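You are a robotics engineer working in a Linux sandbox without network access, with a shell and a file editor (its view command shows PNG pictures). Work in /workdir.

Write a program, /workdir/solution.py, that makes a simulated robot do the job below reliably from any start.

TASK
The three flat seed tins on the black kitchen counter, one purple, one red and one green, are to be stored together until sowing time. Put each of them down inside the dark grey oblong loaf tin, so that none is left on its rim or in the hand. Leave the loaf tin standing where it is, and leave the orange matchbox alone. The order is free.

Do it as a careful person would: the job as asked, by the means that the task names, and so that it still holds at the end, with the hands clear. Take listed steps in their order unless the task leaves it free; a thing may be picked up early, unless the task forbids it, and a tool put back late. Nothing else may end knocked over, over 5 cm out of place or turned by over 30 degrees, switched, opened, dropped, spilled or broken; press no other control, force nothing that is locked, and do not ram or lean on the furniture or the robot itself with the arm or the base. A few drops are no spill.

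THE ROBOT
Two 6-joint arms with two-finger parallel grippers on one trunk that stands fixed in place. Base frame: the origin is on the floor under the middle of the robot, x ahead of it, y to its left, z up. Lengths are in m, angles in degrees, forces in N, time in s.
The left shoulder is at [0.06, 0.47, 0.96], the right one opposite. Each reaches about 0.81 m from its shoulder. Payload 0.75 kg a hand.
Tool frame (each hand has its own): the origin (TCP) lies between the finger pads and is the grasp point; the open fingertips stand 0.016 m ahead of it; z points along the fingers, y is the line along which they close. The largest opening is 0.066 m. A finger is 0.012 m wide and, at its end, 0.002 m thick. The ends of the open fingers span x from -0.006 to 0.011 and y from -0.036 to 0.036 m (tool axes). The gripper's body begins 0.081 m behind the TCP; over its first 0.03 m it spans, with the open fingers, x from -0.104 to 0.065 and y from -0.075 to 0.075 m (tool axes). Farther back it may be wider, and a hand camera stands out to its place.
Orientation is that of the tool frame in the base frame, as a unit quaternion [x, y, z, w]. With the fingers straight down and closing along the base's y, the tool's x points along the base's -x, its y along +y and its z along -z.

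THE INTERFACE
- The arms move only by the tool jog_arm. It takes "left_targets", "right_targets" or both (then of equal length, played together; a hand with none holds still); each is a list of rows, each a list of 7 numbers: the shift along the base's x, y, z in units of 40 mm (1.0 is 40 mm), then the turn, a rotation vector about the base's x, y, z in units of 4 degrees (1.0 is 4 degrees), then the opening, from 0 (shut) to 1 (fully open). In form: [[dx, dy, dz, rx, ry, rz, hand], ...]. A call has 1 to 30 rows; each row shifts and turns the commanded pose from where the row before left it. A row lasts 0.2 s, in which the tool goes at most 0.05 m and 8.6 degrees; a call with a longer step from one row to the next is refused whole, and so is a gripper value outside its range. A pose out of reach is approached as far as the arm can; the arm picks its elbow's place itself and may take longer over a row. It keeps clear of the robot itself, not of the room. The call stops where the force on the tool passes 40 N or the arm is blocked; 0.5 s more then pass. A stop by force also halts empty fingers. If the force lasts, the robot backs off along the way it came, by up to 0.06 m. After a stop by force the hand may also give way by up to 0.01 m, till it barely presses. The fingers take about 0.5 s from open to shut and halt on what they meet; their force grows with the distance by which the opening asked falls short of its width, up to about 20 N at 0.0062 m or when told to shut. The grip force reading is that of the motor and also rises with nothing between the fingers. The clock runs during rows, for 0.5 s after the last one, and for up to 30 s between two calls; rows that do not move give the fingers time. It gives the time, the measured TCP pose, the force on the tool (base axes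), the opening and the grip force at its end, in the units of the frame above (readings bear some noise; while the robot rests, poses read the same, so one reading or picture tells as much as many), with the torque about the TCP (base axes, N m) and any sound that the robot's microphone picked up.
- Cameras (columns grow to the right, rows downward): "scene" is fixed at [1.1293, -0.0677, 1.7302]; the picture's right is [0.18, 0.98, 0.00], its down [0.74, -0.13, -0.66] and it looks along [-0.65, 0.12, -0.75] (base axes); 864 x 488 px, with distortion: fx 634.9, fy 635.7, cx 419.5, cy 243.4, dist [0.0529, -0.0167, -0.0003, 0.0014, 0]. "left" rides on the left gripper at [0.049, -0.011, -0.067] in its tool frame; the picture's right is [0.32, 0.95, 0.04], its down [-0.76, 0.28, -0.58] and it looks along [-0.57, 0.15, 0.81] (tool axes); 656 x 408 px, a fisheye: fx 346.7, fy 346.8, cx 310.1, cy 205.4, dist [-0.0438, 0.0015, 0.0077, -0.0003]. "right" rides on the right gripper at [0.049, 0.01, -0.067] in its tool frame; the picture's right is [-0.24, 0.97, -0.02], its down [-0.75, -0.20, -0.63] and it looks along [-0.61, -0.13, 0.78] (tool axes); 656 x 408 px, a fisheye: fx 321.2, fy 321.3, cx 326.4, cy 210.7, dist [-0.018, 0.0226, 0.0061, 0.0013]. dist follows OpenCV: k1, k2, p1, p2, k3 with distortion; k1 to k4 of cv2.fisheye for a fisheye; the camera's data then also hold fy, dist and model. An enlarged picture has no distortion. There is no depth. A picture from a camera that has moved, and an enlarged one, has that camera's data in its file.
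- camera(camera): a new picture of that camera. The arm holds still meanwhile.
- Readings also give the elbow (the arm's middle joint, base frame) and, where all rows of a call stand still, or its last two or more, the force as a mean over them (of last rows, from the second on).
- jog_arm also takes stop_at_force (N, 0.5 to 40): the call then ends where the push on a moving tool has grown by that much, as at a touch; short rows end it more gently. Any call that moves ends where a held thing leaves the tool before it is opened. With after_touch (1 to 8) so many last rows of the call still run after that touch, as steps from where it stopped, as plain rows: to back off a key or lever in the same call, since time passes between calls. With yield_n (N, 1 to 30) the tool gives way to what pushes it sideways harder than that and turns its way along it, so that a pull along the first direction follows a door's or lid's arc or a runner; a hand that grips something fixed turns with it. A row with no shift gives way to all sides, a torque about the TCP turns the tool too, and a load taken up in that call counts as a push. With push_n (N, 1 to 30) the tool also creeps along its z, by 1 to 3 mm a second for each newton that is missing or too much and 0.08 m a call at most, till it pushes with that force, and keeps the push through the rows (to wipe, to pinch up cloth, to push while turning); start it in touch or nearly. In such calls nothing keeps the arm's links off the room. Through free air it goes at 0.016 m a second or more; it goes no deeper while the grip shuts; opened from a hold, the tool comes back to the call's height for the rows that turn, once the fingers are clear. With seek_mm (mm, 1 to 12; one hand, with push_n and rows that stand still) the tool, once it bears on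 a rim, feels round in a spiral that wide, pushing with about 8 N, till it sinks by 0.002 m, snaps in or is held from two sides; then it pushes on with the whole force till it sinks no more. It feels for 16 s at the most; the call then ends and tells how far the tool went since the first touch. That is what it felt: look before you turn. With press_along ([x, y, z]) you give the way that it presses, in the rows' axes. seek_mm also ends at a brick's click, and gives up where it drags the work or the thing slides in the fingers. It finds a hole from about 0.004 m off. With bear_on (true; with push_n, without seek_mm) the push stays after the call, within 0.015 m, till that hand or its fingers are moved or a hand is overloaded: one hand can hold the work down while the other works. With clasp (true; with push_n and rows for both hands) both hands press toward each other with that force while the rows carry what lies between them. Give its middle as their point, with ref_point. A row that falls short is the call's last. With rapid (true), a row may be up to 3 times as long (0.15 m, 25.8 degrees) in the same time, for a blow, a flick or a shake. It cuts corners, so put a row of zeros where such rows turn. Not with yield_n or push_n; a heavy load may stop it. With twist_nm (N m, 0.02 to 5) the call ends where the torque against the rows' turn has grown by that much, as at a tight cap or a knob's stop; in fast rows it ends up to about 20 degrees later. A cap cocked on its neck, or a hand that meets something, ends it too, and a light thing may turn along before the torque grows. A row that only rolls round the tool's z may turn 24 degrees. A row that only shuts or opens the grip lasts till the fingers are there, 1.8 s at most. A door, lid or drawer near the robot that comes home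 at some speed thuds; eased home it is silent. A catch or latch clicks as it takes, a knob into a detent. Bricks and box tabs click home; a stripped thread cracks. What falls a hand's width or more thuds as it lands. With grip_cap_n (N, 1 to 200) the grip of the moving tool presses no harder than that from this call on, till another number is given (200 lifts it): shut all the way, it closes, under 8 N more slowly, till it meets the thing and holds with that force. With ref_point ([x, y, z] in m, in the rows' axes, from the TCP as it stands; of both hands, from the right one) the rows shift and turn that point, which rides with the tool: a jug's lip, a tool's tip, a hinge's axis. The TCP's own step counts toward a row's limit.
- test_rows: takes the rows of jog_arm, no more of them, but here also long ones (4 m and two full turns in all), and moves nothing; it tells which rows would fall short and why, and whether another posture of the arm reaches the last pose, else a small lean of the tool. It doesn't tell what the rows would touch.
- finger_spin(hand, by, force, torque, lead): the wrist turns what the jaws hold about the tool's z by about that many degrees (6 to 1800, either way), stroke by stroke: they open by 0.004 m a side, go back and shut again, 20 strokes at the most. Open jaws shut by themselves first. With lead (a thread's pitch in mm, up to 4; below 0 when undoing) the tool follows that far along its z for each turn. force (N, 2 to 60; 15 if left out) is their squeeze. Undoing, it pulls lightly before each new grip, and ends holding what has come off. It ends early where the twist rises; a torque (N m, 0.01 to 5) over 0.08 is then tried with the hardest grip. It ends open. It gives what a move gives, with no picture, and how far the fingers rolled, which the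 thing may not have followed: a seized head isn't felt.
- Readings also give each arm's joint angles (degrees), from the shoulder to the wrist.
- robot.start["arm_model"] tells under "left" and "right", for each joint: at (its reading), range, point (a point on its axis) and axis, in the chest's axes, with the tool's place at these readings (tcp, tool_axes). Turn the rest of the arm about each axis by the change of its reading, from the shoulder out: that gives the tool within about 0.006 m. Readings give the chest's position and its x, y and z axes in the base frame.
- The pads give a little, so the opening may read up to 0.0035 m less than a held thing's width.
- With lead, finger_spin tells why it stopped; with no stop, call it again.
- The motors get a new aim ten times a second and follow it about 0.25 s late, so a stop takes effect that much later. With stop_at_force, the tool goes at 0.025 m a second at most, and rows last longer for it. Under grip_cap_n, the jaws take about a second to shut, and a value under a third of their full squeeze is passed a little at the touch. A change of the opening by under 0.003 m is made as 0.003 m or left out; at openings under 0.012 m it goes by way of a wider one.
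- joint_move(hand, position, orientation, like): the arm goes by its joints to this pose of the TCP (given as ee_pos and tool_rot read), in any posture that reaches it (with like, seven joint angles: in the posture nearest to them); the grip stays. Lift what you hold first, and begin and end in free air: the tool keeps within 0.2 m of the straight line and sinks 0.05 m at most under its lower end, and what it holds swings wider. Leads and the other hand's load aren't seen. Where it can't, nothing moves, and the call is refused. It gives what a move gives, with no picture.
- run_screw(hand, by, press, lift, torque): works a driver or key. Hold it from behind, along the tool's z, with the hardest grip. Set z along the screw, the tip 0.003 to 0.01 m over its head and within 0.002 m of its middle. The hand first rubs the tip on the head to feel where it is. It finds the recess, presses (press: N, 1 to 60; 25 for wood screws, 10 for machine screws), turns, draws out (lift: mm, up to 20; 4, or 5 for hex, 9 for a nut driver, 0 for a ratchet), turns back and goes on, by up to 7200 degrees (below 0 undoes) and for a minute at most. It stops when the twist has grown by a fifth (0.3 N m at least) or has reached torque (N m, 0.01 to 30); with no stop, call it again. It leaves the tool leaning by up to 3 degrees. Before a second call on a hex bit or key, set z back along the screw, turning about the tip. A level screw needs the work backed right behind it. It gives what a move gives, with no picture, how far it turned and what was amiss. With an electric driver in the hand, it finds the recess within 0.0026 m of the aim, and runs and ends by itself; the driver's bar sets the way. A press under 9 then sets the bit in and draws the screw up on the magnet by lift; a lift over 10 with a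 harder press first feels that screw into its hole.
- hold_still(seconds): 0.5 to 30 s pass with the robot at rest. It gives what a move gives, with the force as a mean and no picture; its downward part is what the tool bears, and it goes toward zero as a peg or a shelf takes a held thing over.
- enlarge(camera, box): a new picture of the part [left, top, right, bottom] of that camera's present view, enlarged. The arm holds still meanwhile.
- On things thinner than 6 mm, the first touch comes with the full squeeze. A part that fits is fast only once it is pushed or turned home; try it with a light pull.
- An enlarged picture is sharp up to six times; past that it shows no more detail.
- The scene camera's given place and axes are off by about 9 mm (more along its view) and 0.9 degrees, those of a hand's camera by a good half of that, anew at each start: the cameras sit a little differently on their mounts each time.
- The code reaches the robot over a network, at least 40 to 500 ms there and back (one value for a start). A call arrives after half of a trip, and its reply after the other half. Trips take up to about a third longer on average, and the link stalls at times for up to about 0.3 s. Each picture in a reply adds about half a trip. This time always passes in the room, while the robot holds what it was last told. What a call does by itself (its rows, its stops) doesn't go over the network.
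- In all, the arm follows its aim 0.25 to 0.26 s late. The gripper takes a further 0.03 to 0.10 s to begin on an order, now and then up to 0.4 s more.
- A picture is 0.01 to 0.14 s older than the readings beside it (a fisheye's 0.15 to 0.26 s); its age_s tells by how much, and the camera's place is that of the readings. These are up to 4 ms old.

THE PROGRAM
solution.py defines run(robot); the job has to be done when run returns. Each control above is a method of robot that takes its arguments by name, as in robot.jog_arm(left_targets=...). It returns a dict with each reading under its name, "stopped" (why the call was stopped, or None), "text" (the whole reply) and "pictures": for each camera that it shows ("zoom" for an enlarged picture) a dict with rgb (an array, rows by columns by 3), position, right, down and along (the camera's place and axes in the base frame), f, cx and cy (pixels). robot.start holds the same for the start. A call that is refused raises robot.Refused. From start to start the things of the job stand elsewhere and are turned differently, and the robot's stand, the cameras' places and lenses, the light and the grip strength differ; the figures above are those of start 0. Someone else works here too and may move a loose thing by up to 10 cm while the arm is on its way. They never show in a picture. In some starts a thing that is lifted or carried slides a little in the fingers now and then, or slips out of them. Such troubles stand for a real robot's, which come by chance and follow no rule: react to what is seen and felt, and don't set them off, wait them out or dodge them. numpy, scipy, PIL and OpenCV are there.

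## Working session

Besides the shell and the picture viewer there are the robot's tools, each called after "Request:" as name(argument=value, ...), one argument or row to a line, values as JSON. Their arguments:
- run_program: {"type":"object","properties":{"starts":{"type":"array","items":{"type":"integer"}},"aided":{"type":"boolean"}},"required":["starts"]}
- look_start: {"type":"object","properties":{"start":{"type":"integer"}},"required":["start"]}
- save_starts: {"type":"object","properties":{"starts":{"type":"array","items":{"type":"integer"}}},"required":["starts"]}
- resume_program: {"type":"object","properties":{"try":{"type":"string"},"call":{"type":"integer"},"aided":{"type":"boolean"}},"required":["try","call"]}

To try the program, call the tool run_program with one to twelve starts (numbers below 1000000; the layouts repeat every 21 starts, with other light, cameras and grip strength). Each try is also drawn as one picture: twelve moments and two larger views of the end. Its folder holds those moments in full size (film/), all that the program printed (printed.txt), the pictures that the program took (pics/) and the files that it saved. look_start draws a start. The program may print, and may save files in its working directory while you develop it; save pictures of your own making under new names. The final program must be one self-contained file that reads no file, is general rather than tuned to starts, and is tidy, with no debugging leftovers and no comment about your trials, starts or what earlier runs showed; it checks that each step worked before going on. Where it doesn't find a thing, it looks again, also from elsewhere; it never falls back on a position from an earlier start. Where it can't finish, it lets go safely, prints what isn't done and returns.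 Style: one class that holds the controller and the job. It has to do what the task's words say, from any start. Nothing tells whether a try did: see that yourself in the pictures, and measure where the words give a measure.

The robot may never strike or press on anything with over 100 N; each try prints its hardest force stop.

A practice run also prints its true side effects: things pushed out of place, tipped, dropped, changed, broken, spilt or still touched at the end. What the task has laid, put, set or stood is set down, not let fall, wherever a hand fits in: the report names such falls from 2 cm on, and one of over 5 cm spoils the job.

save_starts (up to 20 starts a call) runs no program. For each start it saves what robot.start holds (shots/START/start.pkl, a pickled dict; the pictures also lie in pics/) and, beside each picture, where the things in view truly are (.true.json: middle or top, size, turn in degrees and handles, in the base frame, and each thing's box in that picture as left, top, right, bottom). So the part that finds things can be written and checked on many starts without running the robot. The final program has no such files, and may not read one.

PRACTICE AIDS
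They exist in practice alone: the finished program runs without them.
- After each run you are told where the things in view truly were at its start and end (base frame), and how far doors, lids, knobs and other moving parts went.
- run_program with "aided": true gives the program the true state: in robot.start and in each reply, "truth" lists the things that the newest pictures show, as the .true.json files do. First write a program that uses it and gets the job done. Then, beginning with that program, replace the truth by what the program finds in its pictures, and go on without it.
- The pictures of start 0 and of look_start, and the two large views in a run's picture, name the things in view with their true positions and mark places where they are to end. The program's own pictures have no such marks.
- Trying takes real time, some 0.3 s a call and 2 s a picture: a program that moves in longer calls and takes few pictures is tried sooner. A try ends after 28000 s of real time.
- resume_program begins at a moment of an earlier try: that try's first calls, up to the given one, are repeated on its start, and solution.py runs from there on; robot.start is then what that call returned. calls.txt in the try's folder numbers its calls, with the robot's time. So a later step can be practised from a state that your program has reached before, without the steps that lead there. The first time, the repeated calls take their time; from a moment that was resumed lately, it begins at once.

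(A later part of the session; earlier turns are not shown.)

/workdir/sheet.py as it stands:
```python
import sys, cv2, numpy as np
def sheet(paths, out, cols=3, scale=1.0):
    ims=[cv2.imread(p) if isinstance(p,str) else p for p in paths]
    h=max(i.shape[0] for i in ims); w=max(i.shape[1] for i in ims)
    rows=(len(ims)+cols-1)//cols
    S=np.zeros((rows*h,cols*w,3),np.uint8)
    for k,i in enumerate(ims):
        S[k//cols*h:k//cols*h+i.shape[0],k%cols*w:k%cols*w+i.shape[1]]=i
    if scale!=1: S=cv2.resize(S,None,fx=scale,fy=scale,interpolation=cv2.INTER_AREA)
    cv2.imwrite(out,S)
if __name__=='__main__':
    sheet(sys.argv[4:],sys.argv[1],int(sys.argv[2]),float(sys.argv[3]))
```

```bash
cd /workdir && cat src/p1_geometry.py src/p2_vision.py
```

```text
"""Put the purple, red and green seed tins down inside the loaf tin.

The arms' readings and the cameras' given places are too rough for fingers that
open only a few millimetres wider than a tin. So one Gaussian belief holds their
errors together with the places and sizes of the things, and every picture refines
it. Grips and set-downs are searched over a height map of that belief.
Lengths are in m and angles in radians; poses are 4 x 4 matrices, and most functions
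also take whole stacks of them.
"""
from itertools import product
from types import SimpleNamespace

import cv2
import numpy as np
from numpy.linalg import inv, norm
from scipy import ndimage
from scipy.spatial.transform import Rotation

MM, DEG = 0.001, np.pi / 180
UP = np.array([0.0, 0.0, 1.0])
RANDOM = np.random.default_rng(0)

# The arms. Joints: waist, upper arm from the vertical, elbow bend, three at the wrist.
HANDS = ("left", "right")
OTHER = dict(zip(HANDS, HANDS[::-1]))
SHOULDER = {"left": np.array([0.06, 0.47, 0.96]), "right": np.array([0.06, -0.47, 0.96])}
UPPER_ARM, FOREARM, WRIST_TO_TCP = 0.30585, 0.3, 0.19974
EASY_REACH, FULL_REACH = 0.572, 0.601   # from the shoulder to the wrist
FLOOR_REACH = 0.705                     # to a loaf tin whose floor the hand still gets down to
PARKED = np.array([0.24, 0.0, 0.2])
JOINT_STOPS = np.array([[-170, -90, 10, -173, 4, -173], [170, 80.5, 163, 173, 125, 173]]) * DEG
JOINT_COMFORT = np.array([[-120, -60, 18, -110, 18, -160], [120, 77, 150, 110, 119, 160]]) * DEG
JOINT_MIDDLE = np.array([0.0, 0.6, 0.7, 0.0, 1.6, 0.0])
JOINT_FRICTION = np.array([0.16, 1.05, 0.45, 0.2, 0.17, 0.18]) * DEG

# The gripper. A finger's sections: z, least x, most x, inner y, outer y (beyond half the gap).
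FULL_GAP, PUSHING_GAP = 0.066, 0.004
FINGER = np.array([[16, 0.24, 10.15, -0.37, 1.48], [-30, -15.97, 19.2, 4.1, 21.65],
                   [-35, -19, 27, 4.5, 26], [-46, -26, 33, 6, 27], [-68, -26, 33, 7, 27]]) * MM
PINCH = np.array([5.0, 0.0, 10.0]) * MM
PITCHES = np.array([-38, -28, -15, 0, 15, 28, 40]) * DEG

# The things. Hues: middle and tolerance in degrees; the band is the brown one on the purple tin.
TINS = ("purple", "red", "green")
HUES = {"purple": (263, 32), "red": (-2, 17), "green": (138, 36), "orange": (29, 14), "band": (348, 62)}
TIN_EDGE, FRICTION_RADIUS = 5.5 * MM, 38 * MM
RIM_HALF, RIM_CORNER, WALL_INSET, LOAF_FLOOR = 4 * MM, 13.5 * MM, 18 * MM, 4.3 * MM

# How a tin may lie: its rise above the counter and its turns about x and y, and how sure its pose then is.
FLAT = {"ways": [(0, 0, 0)], "deviation": [0.1, 0.1, 0.1 * MM, 1, 0.1 * DEG, 0.1 * DEG]}
ANYHOW = {"ways": [(0.02, 0.2, 0.15), (0.02, -0.2, -0.15), (0.02, 0, 1.5), (0.03, 1.5, 0)],
          "deviation": [0.1, 0.1, 0.025, 1, 0.3, 0.3]}

# The job: attempts for each thing, the cost of a plan that is not worth trying, and where
# to look for what is missing (in the loaf tin's frame).
MOST_ATTEMPTS, HOPELESS = 10, 300
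LOOKOUTS = np.array([[0, -5, 0], [0, 5, 0], [14, -8, 0], [14, 8, 0], [-14, -8, 0], [-14, 8, 0],
                     [0, -20, 0], [0, 20, 0]]) / 100

# What is estimated, each with its mean and standard deviation before anything is seen.
# A size is given as width, length over width, height; a tin's pose as x, y, z and
# turns about z, x and y in the frame of whatever holds it.
UNKNOWNS = {
    "scene": (np.zeros(6), [10 * MM] * 3 + [0.7 * DEG] * 3),
    "counter": ([0.91], [12 * MM]),
    "tin size": ([0.055, 1.364, 0.018], [3 * MM, 0.015, 0.8 * MM]),
    "loaf size": ([0.13, 1.923, 0.07], [7 * MM, 0.015, 3 * MM]),
    "loaf": ([0.5, 0.0, 0.0], [0.3, 0.3, 1.0]),
    **{name: (np.zeros(6), np.ones(6)) for name in TINS},
    **{(hand, part): prior for hand in HANDS for part, prior in {
        "zeros": (np.zeros(6), np.array([1.5, 1.0, 1.0, 3.5, 2.5, 4.0]) * DEG),
        "gains": (np.full(6, -0.008), np.full(6, 0.012)),
        "base": (np.zeros(3), np.full(3, 7 * MM)),
        "tool": (np.array([-1.3, 0.0, -1.5]) * MM, np.full(3, 2 * MM)),
        "play": (np.zeros(6), np.array([1.2 * MM] * 3 + [0.35 * DEG] * 3)),
        "mount": (np.zeros(6), [4.5 * MM] * 3 + [0.35 * DEG] * 3)}.items()},
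}
SLOT = {name: slice(end - len(mean), end) for (name, (mean, _)), end in
        zip(UNKNOWNS.items(), np.cumsum([len(mean) for mean, _ in UNKNOWNS.values()]))}


# ---------------------------------------------------------------- geometry

def unit(vectors):
    return vectors / np.maximum(norm(vectors, axis=-1, keepdims=True), 1e-12)


def shift(by):
    result = np.tile(np.eye(4), np.shape(by)[:-1] + (1, 1))
    result[..., :3, 3] = by
    return result


def turn(axis, angle):
    """The pose that turns about the axis "x", "y" or "z"."""
    i, j = {"x": (1, 2), "y": (2, 0), "z": (0, 1)}[axis]
    result = np.tile(np.eye(4), np.shape(angle) + (1, 1))
    result[..., i, i] = result[..., j, j] = np.cos(angle)
    result[..., j, i], result[..., i, j] = np.sin(angle), -np.sin(angle)
    return result


def make_pose(axes, place):
    result = shift(np.broadcast_to(place, axes.shape[:-1]))
    result[..., :3, :3] = axes
    return result


def nudge(six):
    """The pose of a shift and a rotation vector."""
    return make_pose(Rotation.from_rotvec(six[..., 3:]).as_matrix(), six[..., :3])


def origin(pose):
    return pose[..., :3, 3]


def transform(pose, points):
    return points @ pose[..., :3, :3].swapaxes(-1, -2) + pose[..., None, :3, 3]


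def turn_between(first, second):
    return Rotation.from_matrix(second[:3, :3] @ first[:3, :3].T).as_rotvec()


def lattice(low, high, counts):
    return np.stack(np.meshgrid(*map(np.linspace, low, high, counts)), -1).reshape(-1, 3)


def outside_rim(points, size):
    """How far points (in the loaf tin's frame) lie outside the middle line of its rim."""
    beyond = abs(points[..., :2]) - (size[:2] / 2 - RIM_HALF - RIM_CORNER)
    return norm(np.maximum(beyond, 0), axis=-1) + np.minimum(beyond.max(-1), 0) - RIM_CORNER


def rim_line(size):
    """Points all round the middle line of the rim, in the loaf tin's frame."""
    quarter = ([(1, t, 1, 0) for t in np.linspace(0.04, 0.96, 13)]
               + [(1, 1, np.cos(a), np.sin(a)) for a in np.array([15, 45, 75]) * DEG]
               + [(t, 1, 0, 1) for t in np.linspace(0.92, 0.08, 7)])
    half = np.r_[quarter, np.array(quarter[::-1]) * [-1, 1, -1, 1]]
    ring = np.r_[half, -half]
    flat = ring[:, :2] * (size[..., None, :2] / 2 - RIM_HALF - RIM_CORNER) + ring[:, 2:] * RIM_CORNER
    return np.concatenate([flat, np.zeros_like(flat[..., :1]) + size[..., None, 2:]], -1)


def miss_angles(eye, rays, size):
    """By what angle rays from the pose eye (in a tin's frame) miss the tin; negative if they hit."""
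    edges = np.array([[1, 0, 0], [0, 1, 0], [0, 0, 1], [1, 1, 0], [1, -1, 0],
                      [1, 0, 1], [1, 0, -1], [0, 1, 1], [0, 1, -1]], float)
    normals = unit(np.cross((rays @ eye[..., :3, :3].swapaxes(-1, -2))[..., None, :], edges))
    reach = abs(normals) @ (size / 2 - TIN_EDGE)[..., None, :, None]
    miss = (abs(normals @ origin(eye)[..., None, :, None]) - reach).max((-1, -2)) - TIN_EDGE
    return miss / norm(origin(eye), axis=-1, keepdims=True)


def box_top(pose, size, ground):
    """The height of a box's upper side over the points ground (z = 0); 0 beside it."""
    local, upward = transform(inv(pose), ground), pose[2, :3] + 1e-9
    middle, half = -local / upward, size / 2 / abs(upward)
    top, bottom = (middle + half).min(-1), (middle - half).max(-1)
    return np.where(top > bottom, top, 0)


def finger_corners(gap):
    """The corners of the fingers' sections in the tool frame, by finger, section and corner."""
    one = np.stack([FINGER[:, [x, y, 0]] for x, y in ((2, 4), (2, 3), (1, 3), (1, 4))], 1)
    one = one + [0, gap / 2, 0]
    return np.stack([one, one * [1, -1, 1]])


def gripper_points(gap, lens):
    """Points that cover the fingers, their rail, the housing, the bracket and the camera at lens."""
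    corners = finger_corners(gap)
    parts = [np.linspace(corners[:, k], corners[:, k + 1], count, endpoint=False).reshape(-1, 3)
             for k, count in enumerate((11, 1, 2, 4))]
    parts.append(lattice([-20, -75, -68], [30, 75, -68], (2, 13, 1)) * MM)
    parts.append(lattice([-26, -75, -96], [33, 75, -81], (2, 13, 2)) * MM)
    parts.append(lattice([-12, -75, -96], [19, 75, -68], (3, 2, 2)) * MM)
    parts.append(lattice([-28, -36, -125], [33, 36, -110], (2, 5, 2)) * MM)
    parts.append(lattice([-104, -24, -86], [-80, 24, -86], (3, 4, 1)) * MM)
    parts.append(lattice([-104, -24, -110], [-40, 24, -110], (6, 2, 1)) * MM)
    parts.append(lattice([-6, -12, -12], [18, 12, 4], (2, 3, 2)) * MM + lens)
    return np.concatenate(parts)


def tin_points(size):
    half = size / 2 - [1 * MM, 1 * MM, 0]
    return lattice(-half, half, (4, 6, 2))


def tin_surface(size):
    """Points on a tin's rounded edges, enough to draw its outline."""
    core = lattice(TIN_EDGE - size / 2, size / 2 - TIN_EDGE, (4, 5, 2))
    return (core[:, None] + TIN_EDGE * unit(lattice([-1] * 3, [1] * 3, (3, 3, 3)))).reshape(-1, 3)


def forward(hand, joints):
    """The tool's pose at these joint angles."""
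    waist, shoulder, elbow, roll, bend, spin = np.moveaxis(joints, -1, 0)
    return (shift(SHOULDER[hand]) @ turn("z", waist) @ turn("y", shoulder) @ shift(UPPER_ARM * UP)
            @ turn("y", elbow) @ shift(FOREARM * UP)
            @ turn("z", roll) @ turn("y", bend) @ turn("z", spin) @ shift(WRIST_TO_TCP * UP))


def inverse(hand, tool):
    """The joint angles for a tool pose; the elbow's bend is negative beyond reach."""
    x, y, z = np.moveaxis(origin(tool) - WRIST_TO_TCP * tool[..., :3, 2] - SHOULDER[hand], -1, 0)
    cosine = (x * x + y * y + z * z - UPPER_ARM ** 2 - FOREARM ** 2) / (2 * UPPER_ARM * FOREARM)
    waist, elbow = np.arctan2(y, x), np.arccos(np.clip(cosine, -1, 1))
    shoulder = (np.arctan2(np.hypot(x, y), z)
                - np.arctan2(FOREARM * np.sin(elbow), UPPER_ARM + FOREARM * np.cos(elbow)))
    wrist = turn("y", -shoulder - elbow) @ turn("z", -waist) @ tool
    return np.stack([waist, shoulder, elbow - 2 * np.maximum(cosine - 1, 0),
                     np.arctan2(wrist[..., 1, 2], wrist[..., 0, 2]),
                     np.arccos(np.clip(wrist[..., 2, 2], -1, 1)),
                     np.arctan2(wrist[..., 2, 1], -wrist[..., 2, 0])], -1)


def lean_to_reach(hand, tool, reach):
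    """The pose leant about its TCP just so far that the wrist is within reach of the shoulder."""
    out, along = origin(tool) - SHOULDER[hand], tool[..., :3, 2]
    far = norm(out, axis=-1, keepdims=True)
    allowed = (far ** 2 + WRIST_TO_TCP ** 2 - reach ** 2) / (2 * far * WRIST_TO_TCP)
    present = (along * out).sum(-1, keepdims=True) / far
    excess = np.maximum(np.arccos(np.clip(present, -1, 1)) - np.arccos(np.clip(allowed, -1, 1)), 0)
    lean = Rotation.from_rotvec(unit(np.cross(along, out)) * excess).as_matrix()
    return make_pose(lean @ tool[..., :3, :3], origin(tool))


def sag(joints):
    """How far the commands have to lead the joints to bear the arm's weight."""
    upper, fore = np.sin(joints[1]), np.sin(joints[1] + joints[2])
    return np.array([0, -1.3 * upper - 0.6 * fore, -0.45, 0, 0, 0]) * DEG


# ---------------------------------------------------------------- searching and estimating

def search(cost, low, high, count=4000):
    """The cheapest row of numbers between low and high, and its cost, by breeding random rows."""
    low, high = np.array(low, float), np.array(high, float)
    pool = RANDOM.uniform(low, high, (count, len(low)))
    costs = cost(pool)
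    for generation, parents in enumerate((80, 60, 40, 25, 15, 10, 5, 3)):
        best = np.argsort(costs)[:parents]
        young = pool[RANDOM.choice(best, count // 4)]
        young = np.clip(RANDOM.normal(young, (high - low) * 0.08 * 0.64 ** generation), low, high)
        pool, costs = np.r_[pool[best], young], np.r_[costs[best], cost(young)]
    return pool[costs.argmin()], costs.min()


def restarted(belief, name, mean, deviation):
    """The belief with one unknown begun anew."""
    result, slot = SimpleNamespace(mean=belief.mean.copy(), cov=belief.cov.copy()), SLOT[name]
    result.mean[slot], result.cov[slot], result.cov[:, slot] = mean, 0, 0
    result.cov[slot, slot] = np.diag(np.square(deviation))
    return result


def loosened(belief, name, deviation, keep=1.0):
    """The belief after one unknown has faded to the share keep and drifted by chance."""
    scale, slot = np.ones(len(belief.mean)), SLOT[name]
    scale[slot] = keep
    result = SimpleNamespace(mean=belief.mean * scale, cov=belief.cov * np.outer(scale, scale))
    result.cov[slot, slot] += np.diag(np.square(deviation))
    return result


def updated(belief, residuals):
    """The belief after a measurement with outliers, with what is left of the residuals (misses)
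    and how unlikely the change was (surprise). residuals(states) are in standard deviations."""
    root, count = np.linalg.cholesky(belief.cov), len(belief.mean)
    change, probes, scale = np.zeros(count), np.r_[np.zeros((1, count)), 1e-4 * root.T], None
    for _ in range(25):
        values = residuals(belief.mean + root @ change + probes)
        misses, slopes = values[0], (values[1:] - values[0]) / 1e-4
        scale = max(0.5, np.percentile(abs(misses), 80) if scale is None else 0.55 * scale)
        weighted = slopes / (1 + (misses / scale) ** 2) / max(1.0, scale) ** 2
        information = np.eye(count) + weighted @ slopes.T
        step = np.linalg.solve(information, -change - weighted @ misses)
        change += step
        if scale == 0.5 and step @ information @ step < 0.02:
            break
    mean, cov = belief.mean + root @ change, root @ np.linalg.solve(information, root.T)
    return SimpleNamespace(mean=mean, cov=(cov + cov.T) / 2, misses=residuals(mean),
                           surprise=change @ change)


# ---------------------------------------------------------------- pictures

def given_pose(picture):
    return make_pose(np.c_[picture["right"], picture["down"], picture["along"]], picture["position"])


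def project(picture, points):
    """The pixels of points in the camera's frame."""
    x, y, z = np.moveaxis(points, -1, 0)
    k = picture.get("dist")
    if picture.get("model") == "fisheye":
        radius = np.maximum(np.hypot(x, y), 1e-9)
        angle = np.minimum(np.arctan2(radius, z), 1.6)
        scale = angle * np.polyval([*k[::-1], 1], angle ** 2) / radius
        x, y = x * scale, y * scale
    else:
        x, y = x / np.maximum(z, 1e-3), y / np.maximum(z, 1e-3)
        if k is not None:
            r2 = np.minimum(x * x + y * y, 1.5)
            scale = np.polyval([k[4], k[1], k[0], 1], r2)
            x, y = (x * scale + 2 * k[2] * x * y + k[3] * (r2 + 2 * x * x),
                    y * scale + 2 * k[3] * x * y + k[2] * (r2 + 2 * y * y))
    return np.stack([picture["f"] * x + picture["cx"],
                     picture.get("fy", picture["f"]) * y + picture["cy"]], -1)


def rays_of(picture, pixels):
    """The unit rays of pixels in the camera's frame."""
    flat = (pixels - [picture["cx"], picture["cy"]]) / picture["f"]
    for _ in range(8):
        radius = norm(flat, axis=1, keepdims=True)
        if picture.get("model") == "fisheye":
            rays = np.c_[flat * np.sinc(radius / np.pi), np.cos(radius)]
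        else:
            rays = np.c_[flat, np.ones(len(flat))]
        flat = flat + (pixels - project(picture, rays)) / picture["f"]
    return unit(rays)


def on_level(eye, rays, height):
    """Where rays from the pose eye meet a level plane."""
    rays = rays @ eye[:3, :3].T
    return origin(eye) + rays * (height - eye[2, 3]) / np.minimum(rays[:, 2:], -0.02)


def sample(image, pixels):
    pixels = np.clip(pixels, -9, 9999).astype(np.float32)
    values = cv2.remap(image, pixels.reshape(-1, pixels.shape[-2], 2), None, cv2.INTER_LINEAR,
                       borderMode=cv2.BORDER_REPLICATE)
    return values.reshape(pixels.shape[:-1] + image.shape[2:])


def hull_of(pixels):
    return cv2.convexHull(np.clip(pixels.reshape(-1, 2), -9999, 9999).astype(np.float32))[:, 0].astype(float)


def paint_hull(image, pixels, value=1):
    cv2.fillConvexPoly(image, np.round(hull_of(pixels)).astype(np.int32), value)


def white_balanced(picture):
    rgb = picture["rgb"].astype(np.float32) / 255
    some = rgb[::4, ::4].reshape(-1, 3)
    top = some.max(1)
    grey = some[(top > 0.06) & (top < 0.9) & (np.ptp(some, axis=1) < 0.3 * top)]
    cast = np.median(grey / grey.mean(1, keepdims=True), 0) if len(grey) else 1
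    return cv2.GaussianBlur(rgb / cast, (0, 0), 0.8)


def cleaned(mask, closing):
    mask = cv2.morphologyEx(mask.astype(np.uint8), cv2.MORPH_OPEN, np.ones((2, 2)))
    return cv2.morphologyEx(mask, cv2.MORPH_CLOSE, np.ones((closing, closing)))


def colour_patches(rgb, colour):
    """How much of a colour each pixel has, and the convex hulls of its patches with their stripes."""
    hue, saturation, value = cv2.split(cv2.cvtColor(rgb, cv2.COLOR_RGB2HSV))

    def within(name, more=0):
        return abs((hue - HUES[name][0] + 180) % 360 - 180) < HUES[name][1] + more

    akin = within(colour, 8)
    if colour == "purple":
        akin |= within("band") & ~(within("red", -4) & (saturation > 0.42))
    tint, paleness = saturation * value * akin, (1 - saturation) * value
    core = cleaned(within(colour) & (saturation > 0.17) & (tint > 0.065), 5)
    count, labels, boxes, _ = cv2.connectedComponentsWithStats(core)
    hulls, taken = [], np.zeros(core.shape, np.uint8)
    for label in sorted(range(1, count), key=lambda k: -boxes[k, 4]):
        left, top, width, height, area = boxes[label]
        if area < 100:
            break
        size = np.sqrt(area)
        pad = int(0.3 * size) + 3
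        part = slice(max(top - pad, 0), top + height + pad), slice(max(left - pad, 0), left + width + pad)
        patch, pale = labels[part] == label, paleness[part]
        level = np.percentile(tint[part][patch], 70)
        away = cv2.distanceTransform((~patch).astype(np.uint8), cv2.DIST_L2, 3) / size
        around = (away > 0.15) & (away < 0.3)
        if level < 0.085 or not around.any() or taken[part][patch].mean() > 0.5:
            continue
        faintest = max(0.045, (0.33 if colour == "red" else 0.22) * level)
        whole = (away < 0.25) & (tint[part] > faintest) & (saturation[part] > 0.17)
        if colour == "red":
            warmth = (hue[part] + 180) % 360
            whole &= warmth < np.percentile(warmth[patch], 70) + 8
        white = np.percentile(pale[away < 0.1], 99.5)
        dull = max(np.percentile(pale[around], 70), np.median(pale[patch]))
        if colour != "purple" and white > dull + 0.15:
            whole |= (pale > (white + dull) / 2) & (away < 0.13)
        pieces = cv2.connectedComponents(cleaned(whole, 2 * int(0.05 * size) + 3))[1]
        votes = np.bincount(pieces[patch & (pieces > 0)], minlength=1)
        if votes.any():
            hulls.append(hull_of(np.argwhere(pieces == votes.argmax())[:, ::-1] + [part[1].start, part[0].start]))
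            paint_hull(taken, hulls[-1])
    return tint, hulls


def sharp_outline(rgb, tint, hull, spacing):
    """Points round a hull, each moved onto the outermost edge near it that has the tint behind it."""
    ring = np.r_[hull, hull[:1]]
    arc = np.r_[0, np.cumsum(norm(np.diff(ring, axis=0), axis=1))]
    at = np.linspace(0, arc[-1], int(np.clip(arc[-1] / spacing, 8, 90)), endpoint=False)
    pixels = np.c_[np.interp(at, arc, ring[:, 0]), np.interp(at, arc, ring[:, 1])]
    along = unit(np.roll(pixels, -1, 0) - np.roll(pixels, 1, 0))
    outward = along[:, ::-1] * [1, -1]
    reach = 3.5 + 0.5 * spacing
    steps = np.arange(-reach, reach, 0.25)
    lines = np.stack([(pixels + k * along)[:, None] + steps[:, None] * outward[:, None] for k in range(-2, 3)])
    change = ndimage.gaussian_filter1d(sample(rgb, lines).mean(0), 2, axis=1, order=1) * 4
    fading = ndimage.gaussian_filter1d(sample(tint, lines).mean(0), 2, axis=1, order=1) * -4
    contrast = 0.5 * norm(change, axis=2)
    edge = fading + np.where(change.sum(2) < 0, contrast, np.minimum(contrast, 1.5 * fading))
    behind = sample(tint, pixels[:, None] - np.linspace(0, 3 * spacing, 12)[:, None] * outward[:, None]).max(1)
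    peaks = (edge > np.roll(edge, 1, 1)) & (edge >= np.roll(edge, -1, 1)) & (behind[:, None] > 0.05)
    peaks &= edge > np.maximum(0.3 * edge.max(1, keepdims=True), 0.04 * np.percentile(behind, 70))
    peaks[:, :2] = peaks[:, -2:] = False
    return (pixels + steps[::-1][peaks[:, ::-1].argmax(1), None] * outward)[peaks.any(1)]


def edge_field(picture):
    """Each pixel's edge as a vector at twice the gradient's angle, of a length below 1."""
    smooth = cv2.GaussianBlur(picture["rgb"].astype(np.float32), (0, 0), 1.2)
    gx, gy = cv2.Sobel(smooth, -1, 1, 0, scale=1 / 8), cv2.Sobel(smooth, -1, 0, 1, scale=1 / 8)
    steep = np.sqrt((gx * gx + gy * gy).mean(2))
    field = np.stack([(gx * gx - gy * gy).mean(2), (2 * gx * gy).mean(2)], 2)
    return field / (steep * (steep + 3) + 1e-6)[..., None]


def edge_strength(field, pixels, normals):
    x, y = np.moveaxis(normals, -1, 0)
    return (sample(field, pixels) * np.stack([x * x - y * y, 2 * x * y], -1)).sum(-1)


def finger_edges(gap):
    """Points on those edges of the fingers that the hand's camera sees, and their directions."""
    points, directions = [], []
    for tip, root in finger_corners(gap)[:, :2]:
        for a, b, count in ((tip[0], root[0], 14), (tip[1], root[1], 14), (tip[2], root[2], 14),
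                            (tip[1], tip[2], 6)):
            points.append(a + np.linspace(0.1, 0.85, count)[:, None] * (b - a))
            directions.append(np.tile(unit(b - a), (count, 1)))
    return np.concatenate(points), np.concatenate(directions)


def find_rim(view, eye, height, size):
    """The place (x, y, turn) of the brightest oblong ring on a level plane."""
    cell, half = 2.5 * MM, 280
    middle = np.array([0.5, 0.0, height])
    ground = lattice([-half * cell] * 2 + [0], [half * cell] * 2 + [0], (2 * half + 1,) * 2 + (1,))
    ground = ground.reshape(2 * half + 1, -1, 3) + middle
    plan = sample(view.shade, project(view.picture, transform(inv(eye), ground)))
    plan = cv2.GaussianBlur(plan, (0, 0), 0.7)
    in_front = (abs(ground[..., 0] - 0.55) < 0.3).astype(np.float32)
    best, best_score = None, -np.inf
    for angle in np.arange(0, 180, 2.5):
        warp = cv2.getRotationMatrix2D((half, half), angle, 1)
        turned = cv2.warpAffine(plan, warp, plan.shape, borderMode=cv2.BORDER_REPLICATE)
        lines = []
        for axis, length in ((1, size[1]), (0, size[0])):
            rises = [np.tanh((turned - np.roll(turned, k, axis)) / 0.15) for k in (-3, 3)]
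            ridge = 0.5 * np.minimum(*rises) + 0.25 * sum(rises)
            lines.append(ndimage.uniform_filter1d(ridge, int(0.75 * length / cell) | 1, 1 - axis))
        allowed = cv2.warpAffine(in_front, warp, plan.shape)
        for scale in np.arange(0.88, 1.13, 0.03):
            cells = np.round((scale * size[:2] / 2 - RIM_HALF) / cell).astype(int)
            sides = [np.roll(lines[k], way * cells[k], 1 - k) for k in (0, 1) for way in (-1, 1)]
            score = (sum(sides) / 8 + np.minimum.reduce(sides) / 2) * allowed
            _, top, _, spot = cv2.minMaxLoc(score)
            if top > best_score:
                place = transform(turn("z", angle * DEG), np.r_[np.subtract(spot, half) * cell, 0][None])[0]
                best, best_score = np.r_[(place + middle)[:2], angle * DEG], top
    return best


def ridge_profiles(view, points, along, across, steps):
    """How much it looks like the rim's bright flange at each step across from each point (camera frame)."""
    shade = np.mean([sample(view.shade, project(
        view.picture, (points + k * MM * along)[:, None] + steps[:, None] * across[:, None]))
        for k in range(-3, 4)], 0)
    step = steps[1] - steps[0]
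    slope = ndimage.gaussian_filter1d(shade, 0.6 * MM / step, axis=1, order=1) * MM / step
    slope /= abs(slope) + 0.04
    cells = int(0.95 * RIM_HALF / step)
    rise, drop = np.roll(slope, cells, 1), -np.roll(slope, -cells, 1)
    ridge = (np.maximum(rise, -0.3 * rise) + np.maximum(drop, -0.3 * drop)) / 2
    ridge[:, :cells] = ridge[:, -cells:] = 0
    return ridge
```

```bash
cd /workdir && cat src/p4_motion.py dev/shim.py dev/load.py build.sh
```

```text
    # ------------------------------------------------------------ moving

    def take_reading(self, hand, reply):
        """Notes where an arm has got to."""
        self.reading = reply
        joints = inverse(hand, self.read_pose(hand))
        keep = 0.95 * np.exp(-norm(joints - self.joints[hand]) / 0.7)
        drift = UNKNOWNS[hand, "play"][1] * np.sqrt(1 - keep ** 2)
        self.belief = loosened(self.belief, (hand, "play"), drift, keep)
        self.joints[hand] = joints

    def lead(self, hand, joints):
        """How far the commands have to be ahead of the joints, against weight and friction."""
        return sag(joints) + self.extra_sag[hand] + self.friction[hand] * self.heading[hand]

    def send(self, hand, commands):
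        """Plays joint commands as rows of jog_arm. Tells whether they all ran."""
        rows, before = [], self.command[hand]
        for command in commands:
            for count in range(1, 200):
                poses = forward(hand, np.linspace(before, command, count + 1))
                steps = np.array([np.r_[(origin(b) - origin(a)) / 0.04, turn_between(a, b) / (4 * DEG)]
                                  for a, b in zip(poses, poses[1:])])
                if norm(steps[:, :3], axis=1).max() < 1.15 and norm(steps[:, 3:], axis=1).max() < 2.1:
                    break
            rows += [step + [float(self.opening[hand] / FULL_GAP)] for step in steps.tolist()]
            before = command
        self.parked.discard(hand)
        for first in range(0, len(rows), 30):
            self.take_reading(hand, self.robot.jog_arm(**{f"{hand}_targets": rows[first:first + 30]}))
            if self.reading["stopped"] or "out of reach" in self.reading["text"]:
                self.take_command(hand, self.joints[hand] + sag(self.joints[hand]))
                return False
        self.command[hand] = before
        return True

    def take_command(self, hand, joints):
        """Commands a pose outright, so that later rows start from a known command."""
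        self.command[hand] = np.clip(joints, *JOINT_STOPS)
        self.heading[hand] = np.zeros(6)
        pose = forward(hand, self.command[hand])
        try:
            self.take_reading(hand, self.robot.joint_move(
                hand=hand, position=origin(pose).tolist(),
                orientation=Rotation.from_matrix(pose[:3, :3]).as_quat().tolist()))
        except self.robot.Refused:
            self.command[hand] = self.joints[hand]

    def trace(self, hand, poses, pace):
        """Takes the tool through poses on straight lines, pace metres a row. Tells whether it ran through."""
        path = [self.joints[hand]]
        for pose in poses:
            start, goal = origin(self.tool_at(hand, path[-1])), self.joints_for(hand, self.reachable(hand, pose))
            if abs(goal[5] - path[-1][5]) > 340 * DEG:
                goal[5] = path[-1][5]
            count = 2 + int(max(norm(origin(pose) - start) / pace, abs(goal - path[-1]).max() / (6 * DEG)))
            shares = (1 - np.cos(np.linspace(0, np.pi, count + 1)[1:, None])) / 2
            sweep = path[-1] + shares * (goal - path[-1])
            line = make_pose(self.tool_at(hand, sweep)[:, :3, :3], start + shares * (origin(pose) - start))
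            change = self.joints_for(hand, self.reachable(hand, line)) - sweep
            path += list(sweep + (change + np.pi) % (2 * np.pi) - np.pi)
        commands = []
        for index, joints in enumerate(path):
            ahead = path[min(index + 2, len(path) - 1)] - joints
            self.heading[hand] = np.where(abs(ahead) > 0.08 * DEG, np.sign(ahead), self.heading[hand])
            commands.append(joints + self.lead(hand, joints))
        if not self.send(hand, np.clip(commands, *JOINT_STOPS)):
            return False
        unexpected = self.command[hand] - self.joints[hand] - self.lead(hand, self.joints[hand])
        unexpected = np.clip(unexpected, -0.6 * DEG, 0.6 * DEG)
        self.extra_sag[hand] = np.clip(self.extra_sag[hand] + 0.4 * unexpected, -DEG, DEG)
        self.friction[hand] = np.clip(self.friction[hand] + 0.12 * unexpected * self.heading[hand],
                                      0.5 * JOINT_FRICTION, 1.8 * JOINT_FRICTION)
        return True

    def move(self, hand, pose, pace=0.025):
        """Moves to a pose. Joint friction alone can stop a stretched arm by force, so it goes on
        for as long as it gains ground and keeps its load. Tells whether it got there."""
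        for _ in range(12):
            before = self.joints[hand]
            if self.trace(hand, [pose], pace):
                return True
            if abs(self.joints[hand] - before).max() < 0.4 * DEG or self.opening[hand] == 0 and not self.holds(hand):
                break
        return False

    def set_fingers(self, hand, gap, rows=3):
        self.opening[hand] = min(gap, FULL_GAP)
        return self.send(hand, [self.command[hand]] * rows)

    def travel_height(self, hand):
        return self.rim_level() + (0.075 if self.holds(hand) else 0.05)

    def raised(self, hand, pose, by=None):
        """A pose lifted (to the travelling height, if not told), leaning rather than stretching the arm."""
        by = max(self.travel_height(hand) - pose[2, 3], 0) if by is None else by
        reach = (UPPER_ARM + FOREARM) * np.cos(max(self.joints_for(hand, pose)[2], 0) / 2)
        return self.reachable(hand, shift(by * UP) @ pose, np.clip(reach, EASY_REACH, FULL_REACH))

    def lift(self, hand):
        pose = self.pose(hand)
        return pose[2, 3] > self.travel_height(hand) - 8 * MM or self.move(hand, self.raised(hand, pose), 0.012)

    def travel(self, hand, pose):
        """Goes up and over everything on the counter to above a pose. Tells whether it got there."""
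        return self.lift(hand) and self.move(hand, self.raised(hand, pose))

    def park(self, hand):
        if hand not in self.parked and self.travel(hand, shift(SHOULDER[hand] + PARKED) @ turn("y", np.pi)):
            self.parked.add(hand)



# ======== development only
import pickle, time, traceback, copy
np.set_printoptions(precision=1, suppress=True, linewidth=250)
LOG = open('log.txt', 'w')
def say(*a): print(*a, file=LOG, flush=True)
def f1(v): return ' '.join('%.1f' % x for x in np.ravel(v))
STATE = ('belief','holder','loaf_found','matchbox','firm_ground','joints','opening','mount','reading')
class Tap:
    def __init__(s, r): s.r = r; s.start = r.start; s.Refused = r.Refused; s.n = 0; s.last = None
    def __getattr__(s, k):
        def f(**a):
            s.n += 1
            try: rep = getattr(s.r, k)(**a); s.last = rep
            except s.Refused as e: say('  !! REFUSED', s.n, k, e); print('REFUSED', k, str(e)[:200]); raise
            if rep.get('stopped') or 'out of reach' in rep['text'] or 'sound' in rep['text']: say('  !!', s.n, k, rep.get('stopped'), [l for l in rep['text'].split('\n') if 'reach' in l or 'sound' in l])
            if rep.get('stopped') or 'out of reach' in rep['text']: s.why = 'force' if 'force' in str(rep.get('stopped')) else str(rep.get('stopped'))[:90]
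            return rep
        return f
class Dev(SeedTinJob):
    looks = []; fits = []; events = []; moves = []
    def send(self, hand, commands): self.cmds = np.array(commands); return super().send(hand, commands)
    def ev(self, *a): say(*a); self.events.append(' '.join(map(str, a)))
    def fit_tin(self, view, name, rays, belief, holder):
        fit = super().fit_tin(view, name, rays, belief, holder); self.fits.append((name[0], len(rays), round(float(fit.agreement), 2), round(float(fit.surprise)))); return fit
    def calibrate_mount(self, view):
        super().calibrate_mount(view); say('  mount', view.camera, f1(self.value((view.camera, 'mount'))[:3] / MM), view.camera not in self.finger_fields)
    def find_tin(self, view, name, *a, **k):
        n = len(self.fits); known = name in self.holder; b = known and self.pose(name); r = super().find_tin(view, name, *a, **k)
        self.fits[n:] = [('FIND',) + max(self.fits[n:], key=lambda f: f[2])] if self.fits[n:] else []
        if r and known: self.ev('refound', name, round(norm(origin(b) - origin(self.pose(name))) / MM), '@%d' % len(self.looks))
        return r
    def fit_rim(self, *a):
        r = super().fit_rim(*a); self.fits.append(('L', len(getattr(r, 'misses', [])), round(float(r.support), 2), round(float(getattr(r, 'surprise', 0))))); return r
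    def see_loaf(self, view):
        b = self.pose('loaf'); k = self.loaf_found; r = super().see_loaf(view)
        if k and self.has_moved('loaf', b): self.ev('loaf moved', round(norm(origin(b) - origin(self.pose('loaf'))) / MM))
        return r
    def search_for(self, name): self.ev('SEARCH', name); return super().search_for(name)
    def look(self, camera, zoom_on=None):
        before = copy.deepcopy({k: getattr(self, k) for k in STATE}); self.fits = []; t = time.process_time()
        seen = super().look(camera, zoom_on); rep = self.robot.last
        pic = dict(list(rep['pictures'].values())[0]); pic['rgb'] = cv2.imencode('.png', pic['rgb'])[1]
        self.looks.append(dict(camera=camera, zoom_on=zoom_on, before=before, after=copy.deepcopy({k: getattr(self, k) for k in STATE}), picture=pic, seen=seen, truth=rep.get('truth'), call=self.robot.n))
        say(' look', len(self.looks) - 1, '#%d' % self.robot.n, camera, 'zoom' if zoom_on is not None else '', sorted(seen), ' '.join('/'.join(map(str, f)) for f in self.fits), 't%.1f' % (time.process_time() - t))
        T = rep.get('truth') or []
        lf = [t for t in T if t['name'] == 'loaf tin' and 'centre' in t]
        if lf: self.lf = lf[0]
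        if T and hasattr(self, 'lf'):
            lf = self.lf; L = self.pose('loaf'); yaw = self.value('loaf')[2]; d = ((lf['yaw'] + 90) * DEG - yaw + np.pi / 2) % np.pi - np.pi / 2
            TL = shift([*lf['centre'][:2], lf['foot_top_z'][0]]) @ turn('z', yaw + d); out = ['loaf', f1((origin(L) - origin(TL)) / MM), f1(d / DEG), 'size', f1((self.size('loaf')[[1, 0, 2]] - lf['size']) / MM)]
            for n in self.holder:
                p = origin(TL @ inv(L) @ self.pose(n)); c = [t for t in T if t['name'] == 'seed tin']
                if c and n in seen: t = min(c, key=lambda t: norm(p - t['centre'])); out += ['|', n[0], f1((p - t['centre']) / MM), 'tilt', t.get('tilt'), round(np.arccos(abs(self.pose(n)[2, 2])) / DEG)]
            say('      err', *out, '| tin', f1(self.size('tin') / MM))
        return seen
    def trace(self, hand, poses, *a):
        q0 = self.joints[hand]; goal = self.joints_for(hand, self.reachable(hand, poses[-1])); h0 = self.heading[hand].copy(); es = self.extra_sag[hand].copy(); fr = self.friction[hand].copy()
        r = super().trace(hand, poses, *a); e = inv(poses[-1]) @ self.pose(hand)
        self.moves.append(dict(n=self.robot.n, hand=hand, q0=q0, goal=goal, q=self.joints[hand], h0=h0, h=self.heading[hand].copy(), cmd=self.cmds, ok=r, es=es, fr=fr, e=origin(self.pose(hand)) - origin(poses[-1]), F=self.reading[hand + '_wrist_force'], holds=self.holds(hand)))
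        say('   move #%d' % self.robot.n, hand[0], 'z %.0f' % ((poses[-1][2, 3] - self.value('counter')[0]) / MM), 'e_tool', f1(origin(e) / MM), 'dz %.1f' % ((self.pose(hand)[2, 3] - poses[-1][2, 3]) / MM), 'q', (self.joints[hand] / DEG).round().astype(int), 'F', f1(self.reading[hand + '_wrist_force']), 'gap', f1(self.gap(hand) / MM), '' if r else 'STOPPED')
        if not r: self.ev('stop(%s)' % self.robot.why)
        return r
    def set_fingers(self, hand, *a, **k):
        r = super().set_fingers(hand, *a, **k); say('   fingers #%d' % self.robot.n, f1(self.opening[hand] / MM), '->', f1(self.gap(hand) / MM), self.reading[hand + '_finger_force'], 'tin', f1(self.size('tin') / MM)); return r
    def plan_grip(self, *a):
        g = super().plan_grip(*a); say('  grip', a[0], f1(g.row / [1, DEG, DEG, DEG, MM]), 'cost %.0f' % g.cost, 'onward', a[3][a[0]].round()); return g
    def plan_push(self, hand, taker, name, *a):
        g = super().plan_push(hand, taker, name, *a); t = self.pose(name); e = self.pushes(t, g.row[None, :7])[0][-1, 0]
        say('  push', hand, taker, f1(g.row / [1, 1, DEG, MM, DEG, DEG, DEG, 1, DEG]), 'cost %.0f' % g.cost, 'expect', f1((origin(e) - origin(t))[:2] / MM), f1(turn_between(t, e)[2] / DEG)); return g
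    def set_down_costs(self, *a):
        self.quiet = True; r = super().set_down_costs(*a); self.quiet = False; return r
    def plan_set_down(self, hand, held, *a, **k):
        p = super().plan_set_down(hand, held, *a, **k)
        if not getattr(self, 'quiet', False): say('  put', f1(p.row / [MM, MM, DEG, DEG, DEG]), 'cost %.0f' % p.cost, 'tin z %.0f' % (((p.pose @ held)[2, 3] - self.value('counter')[0]) / MM), 'held', f1(origin(held) / MM), 'pitch %.0f' % (np.arctan(held[0, 2] / held[2, 2]) / -DEG))
        return p
    def store(self, name): say('STORE', name); self.events.append(name[0].upper()); return super().store(name)
    def push(self, *a): self.ev('slide'); return super().push(*a)
    def pick_up(self, *a): r = super().pick_up(*a); say('pick', r); self.events.extend([] if r else ['NOPICK']); return r
    def set_down(self, *a): r = super().set_down(*a); say('put', r); self.events.append('ok' if r else 'NOPUT'); return r
def run(robot):
    job = Dev(Tap(robot)); t = time.process_time()
    try: job.run()
    except Exception: say(traceback.format_exc()); print(traceback.format_exc()[-900:])
    pickle.dump(dict(start=robot.start, looks=job.looks, moves=job.moves), open('looks.pkl', 'wb'))
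    print(' '.join(job.events), '| calls', job.robot.n, 'looks', len(job.looks), 'clock', job.reading['clock'], 'cpu %.0f' % (time.process_time() - t))
import sys,pickle,json,time,glob
sys.path.insert(0,'.')
exec(''.join(open(f).read() for f in sorted(glob.glob('src/p*.py'))))
np.set_printoptions(precision=1,suppress=True,linewidth=200)
def start(i): return pickle.load(open(f'shots/{i}/start.pkl','rb'))
def things(i):
    T=json.load(open(f'shots/{i}/pics/000_scene.true.json'))['things']
    return [t for t in T if t['name']=='seed tin'],[t for t in T if t['name']=='loaf tin' and 'centre' in t][0]
def true_job(i):
    j=SeedTinJob(SimpleNamespace(start=start(i))); T,lf=things(i); m=j.belief.mean
    m[SLOT['counter']]=lf['foot_top_z'][0]; s=T[0]['size']; m[SLOT['tin size']]=s[0],s[1]/s[0],s[2]
    s=lf['size']; m[SLOT['loaf size']]=s[1],s[0]/s[1],s[2]; m[SLOT['loaf']]=*lf['centre'][:2],(lf['yaw']+90)*DEG
    for n,t in zip(TINS,T): m[SLOT[n]]=*t['centre'][:2],0,t['yaw']*DEG,0,0; j.holder[n]='counter'
    return j
def box_wire(size):
    h=size/2-1.5*MM; P=[]
    for a in range(3):
        for s in (-1,1):
            for t in (-1,1):
                u=np.linspace(-1,1,9); q=np.roll(np.c_[u,0*u+s,0*u+t],a,1)*h; P.append(q)
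    return P
def overlay(j,camera,pic,zoom=1,crop=None,size=None,outl=True):
    j.robot=SimpleNamespace(start=j.robot.start,camera=lambda camera:{'pictures':{camera:pic}}); ff=j.finger_fields; j.finger_fields={}
    v=j.take_view(camera); j.finger_fields=ff
    im=(255*(pic['rgb'][...,::-1]/255)**.7).astype(np.uint8).copy(); E=inv(j.eye(v)); off=np.zeros(2)
    if crop is not None:
        c=project(pic,transform(E,origin(j.pose(crop))[None]))[0] if isinstance(crop,str) else np.array(crop); off=np.round(c-np.array(size)/2/zoom)
    size=size or (int(im.shape[1]*zoom),int(im.shape[0]*zoom))
    im=cv2.warpAffine(im,np.c_[np.eye(2),-off]*zoom,size)
    def px(u): return np.round((u-off)*zoom*16).astype(np.int32)
    P=transform(E@j.pose('loaf'),rim_line(j.size('loaf'))); n=unit(np.cross(np.roll(P,-1,0)-np.roll(P,1,0),E[:3,2]))
    for s in (-1,1):
        for u in px(project(pic,P+s*RIM_HALF*n)): cv2.circle(im,tuple(map(int,u)),14,(0,255,255),-1,cv2.LINE_AA,4)
    for nme in TINS:
        if nme in j.holder:
            for w in box_wire(j.size('tin')): cv2.polylines(im,[px(project(pic,transform(E@j.pose(nme),w)))],False,(255,255,0),1,cv2.LINE_AA,4)
        if outl:
            for r in j.outlines(v,nme):
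                for u in px(project(pic,r)): cv2.circle(im,tuple(map(int,u)),20,(0,140,255),-1,cv2.LINE_AA,4)
    return im
from sheet import sheet
def label(im,t): cv2.putText(im,str(t),(4,16),0,.55,(255,255,255),2); return im
def load_run(d):
    d=d if '/' in d else sorted(glob.glob(f'runs/*_start{d}'))[-1]
    D=pickle.load(open(d+'/looks.pkl','rb')); return D
def restore(D,k,when='after'):
    l=D['looks'][k]; pic=dict(l['picture']); pic['rgb']=cv2.imdecode(pic['rgb'],1)
    j=SeedTinJob(SimpleNamespace(start=D['start'],camera=lambda camera:{'pictures':{camera:pic}},enlarge=lambda **k:{'pictures':{'zoom':pic}}))
    import copy; j.__dict__.update(copy.deepcopy(l[when]))
    for h in HANDS:
        if j.belief.cov[SLOT[h,'mount'],SLOT[h,'mount']][0,0]<1e-5: del j.finger_fields[h]
    return j,l,pic
#!/bin/sh
cd /workdir
if [ "$1" = final ]; then cat src/p*.py > solution.py; else cat src/p*.py dev/shim.py > solution.py; fi
python3 -m py_compile solution.py
```

```bash
cd /workdir && cat dev/show.py; python3 dev/show.py 33:16,17,38
```

```text
exec(open('dev/load.py').read())
ims=[]
for a in sys.argv[1:]:
    run_,ks=a.split(':'); D=load_run(run_)
    for k in ks.split(','):
        j,l,pic=restore(D,int(k)); z=(2,'loaf',(656,408)) if l['camera']=='scene' and l['zoom_on'] is None else (.76,) if l['camera']=='scene' else ()
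        ims.append(label(overlay(j,l['camera'],pic,*z),f"{run_}:{k} {''.join(s[0] for s in sorted(l['seen']))}"))
sheet(ims,'pics/a.png',3 if len(ims)!=4 else 2,.9)
```

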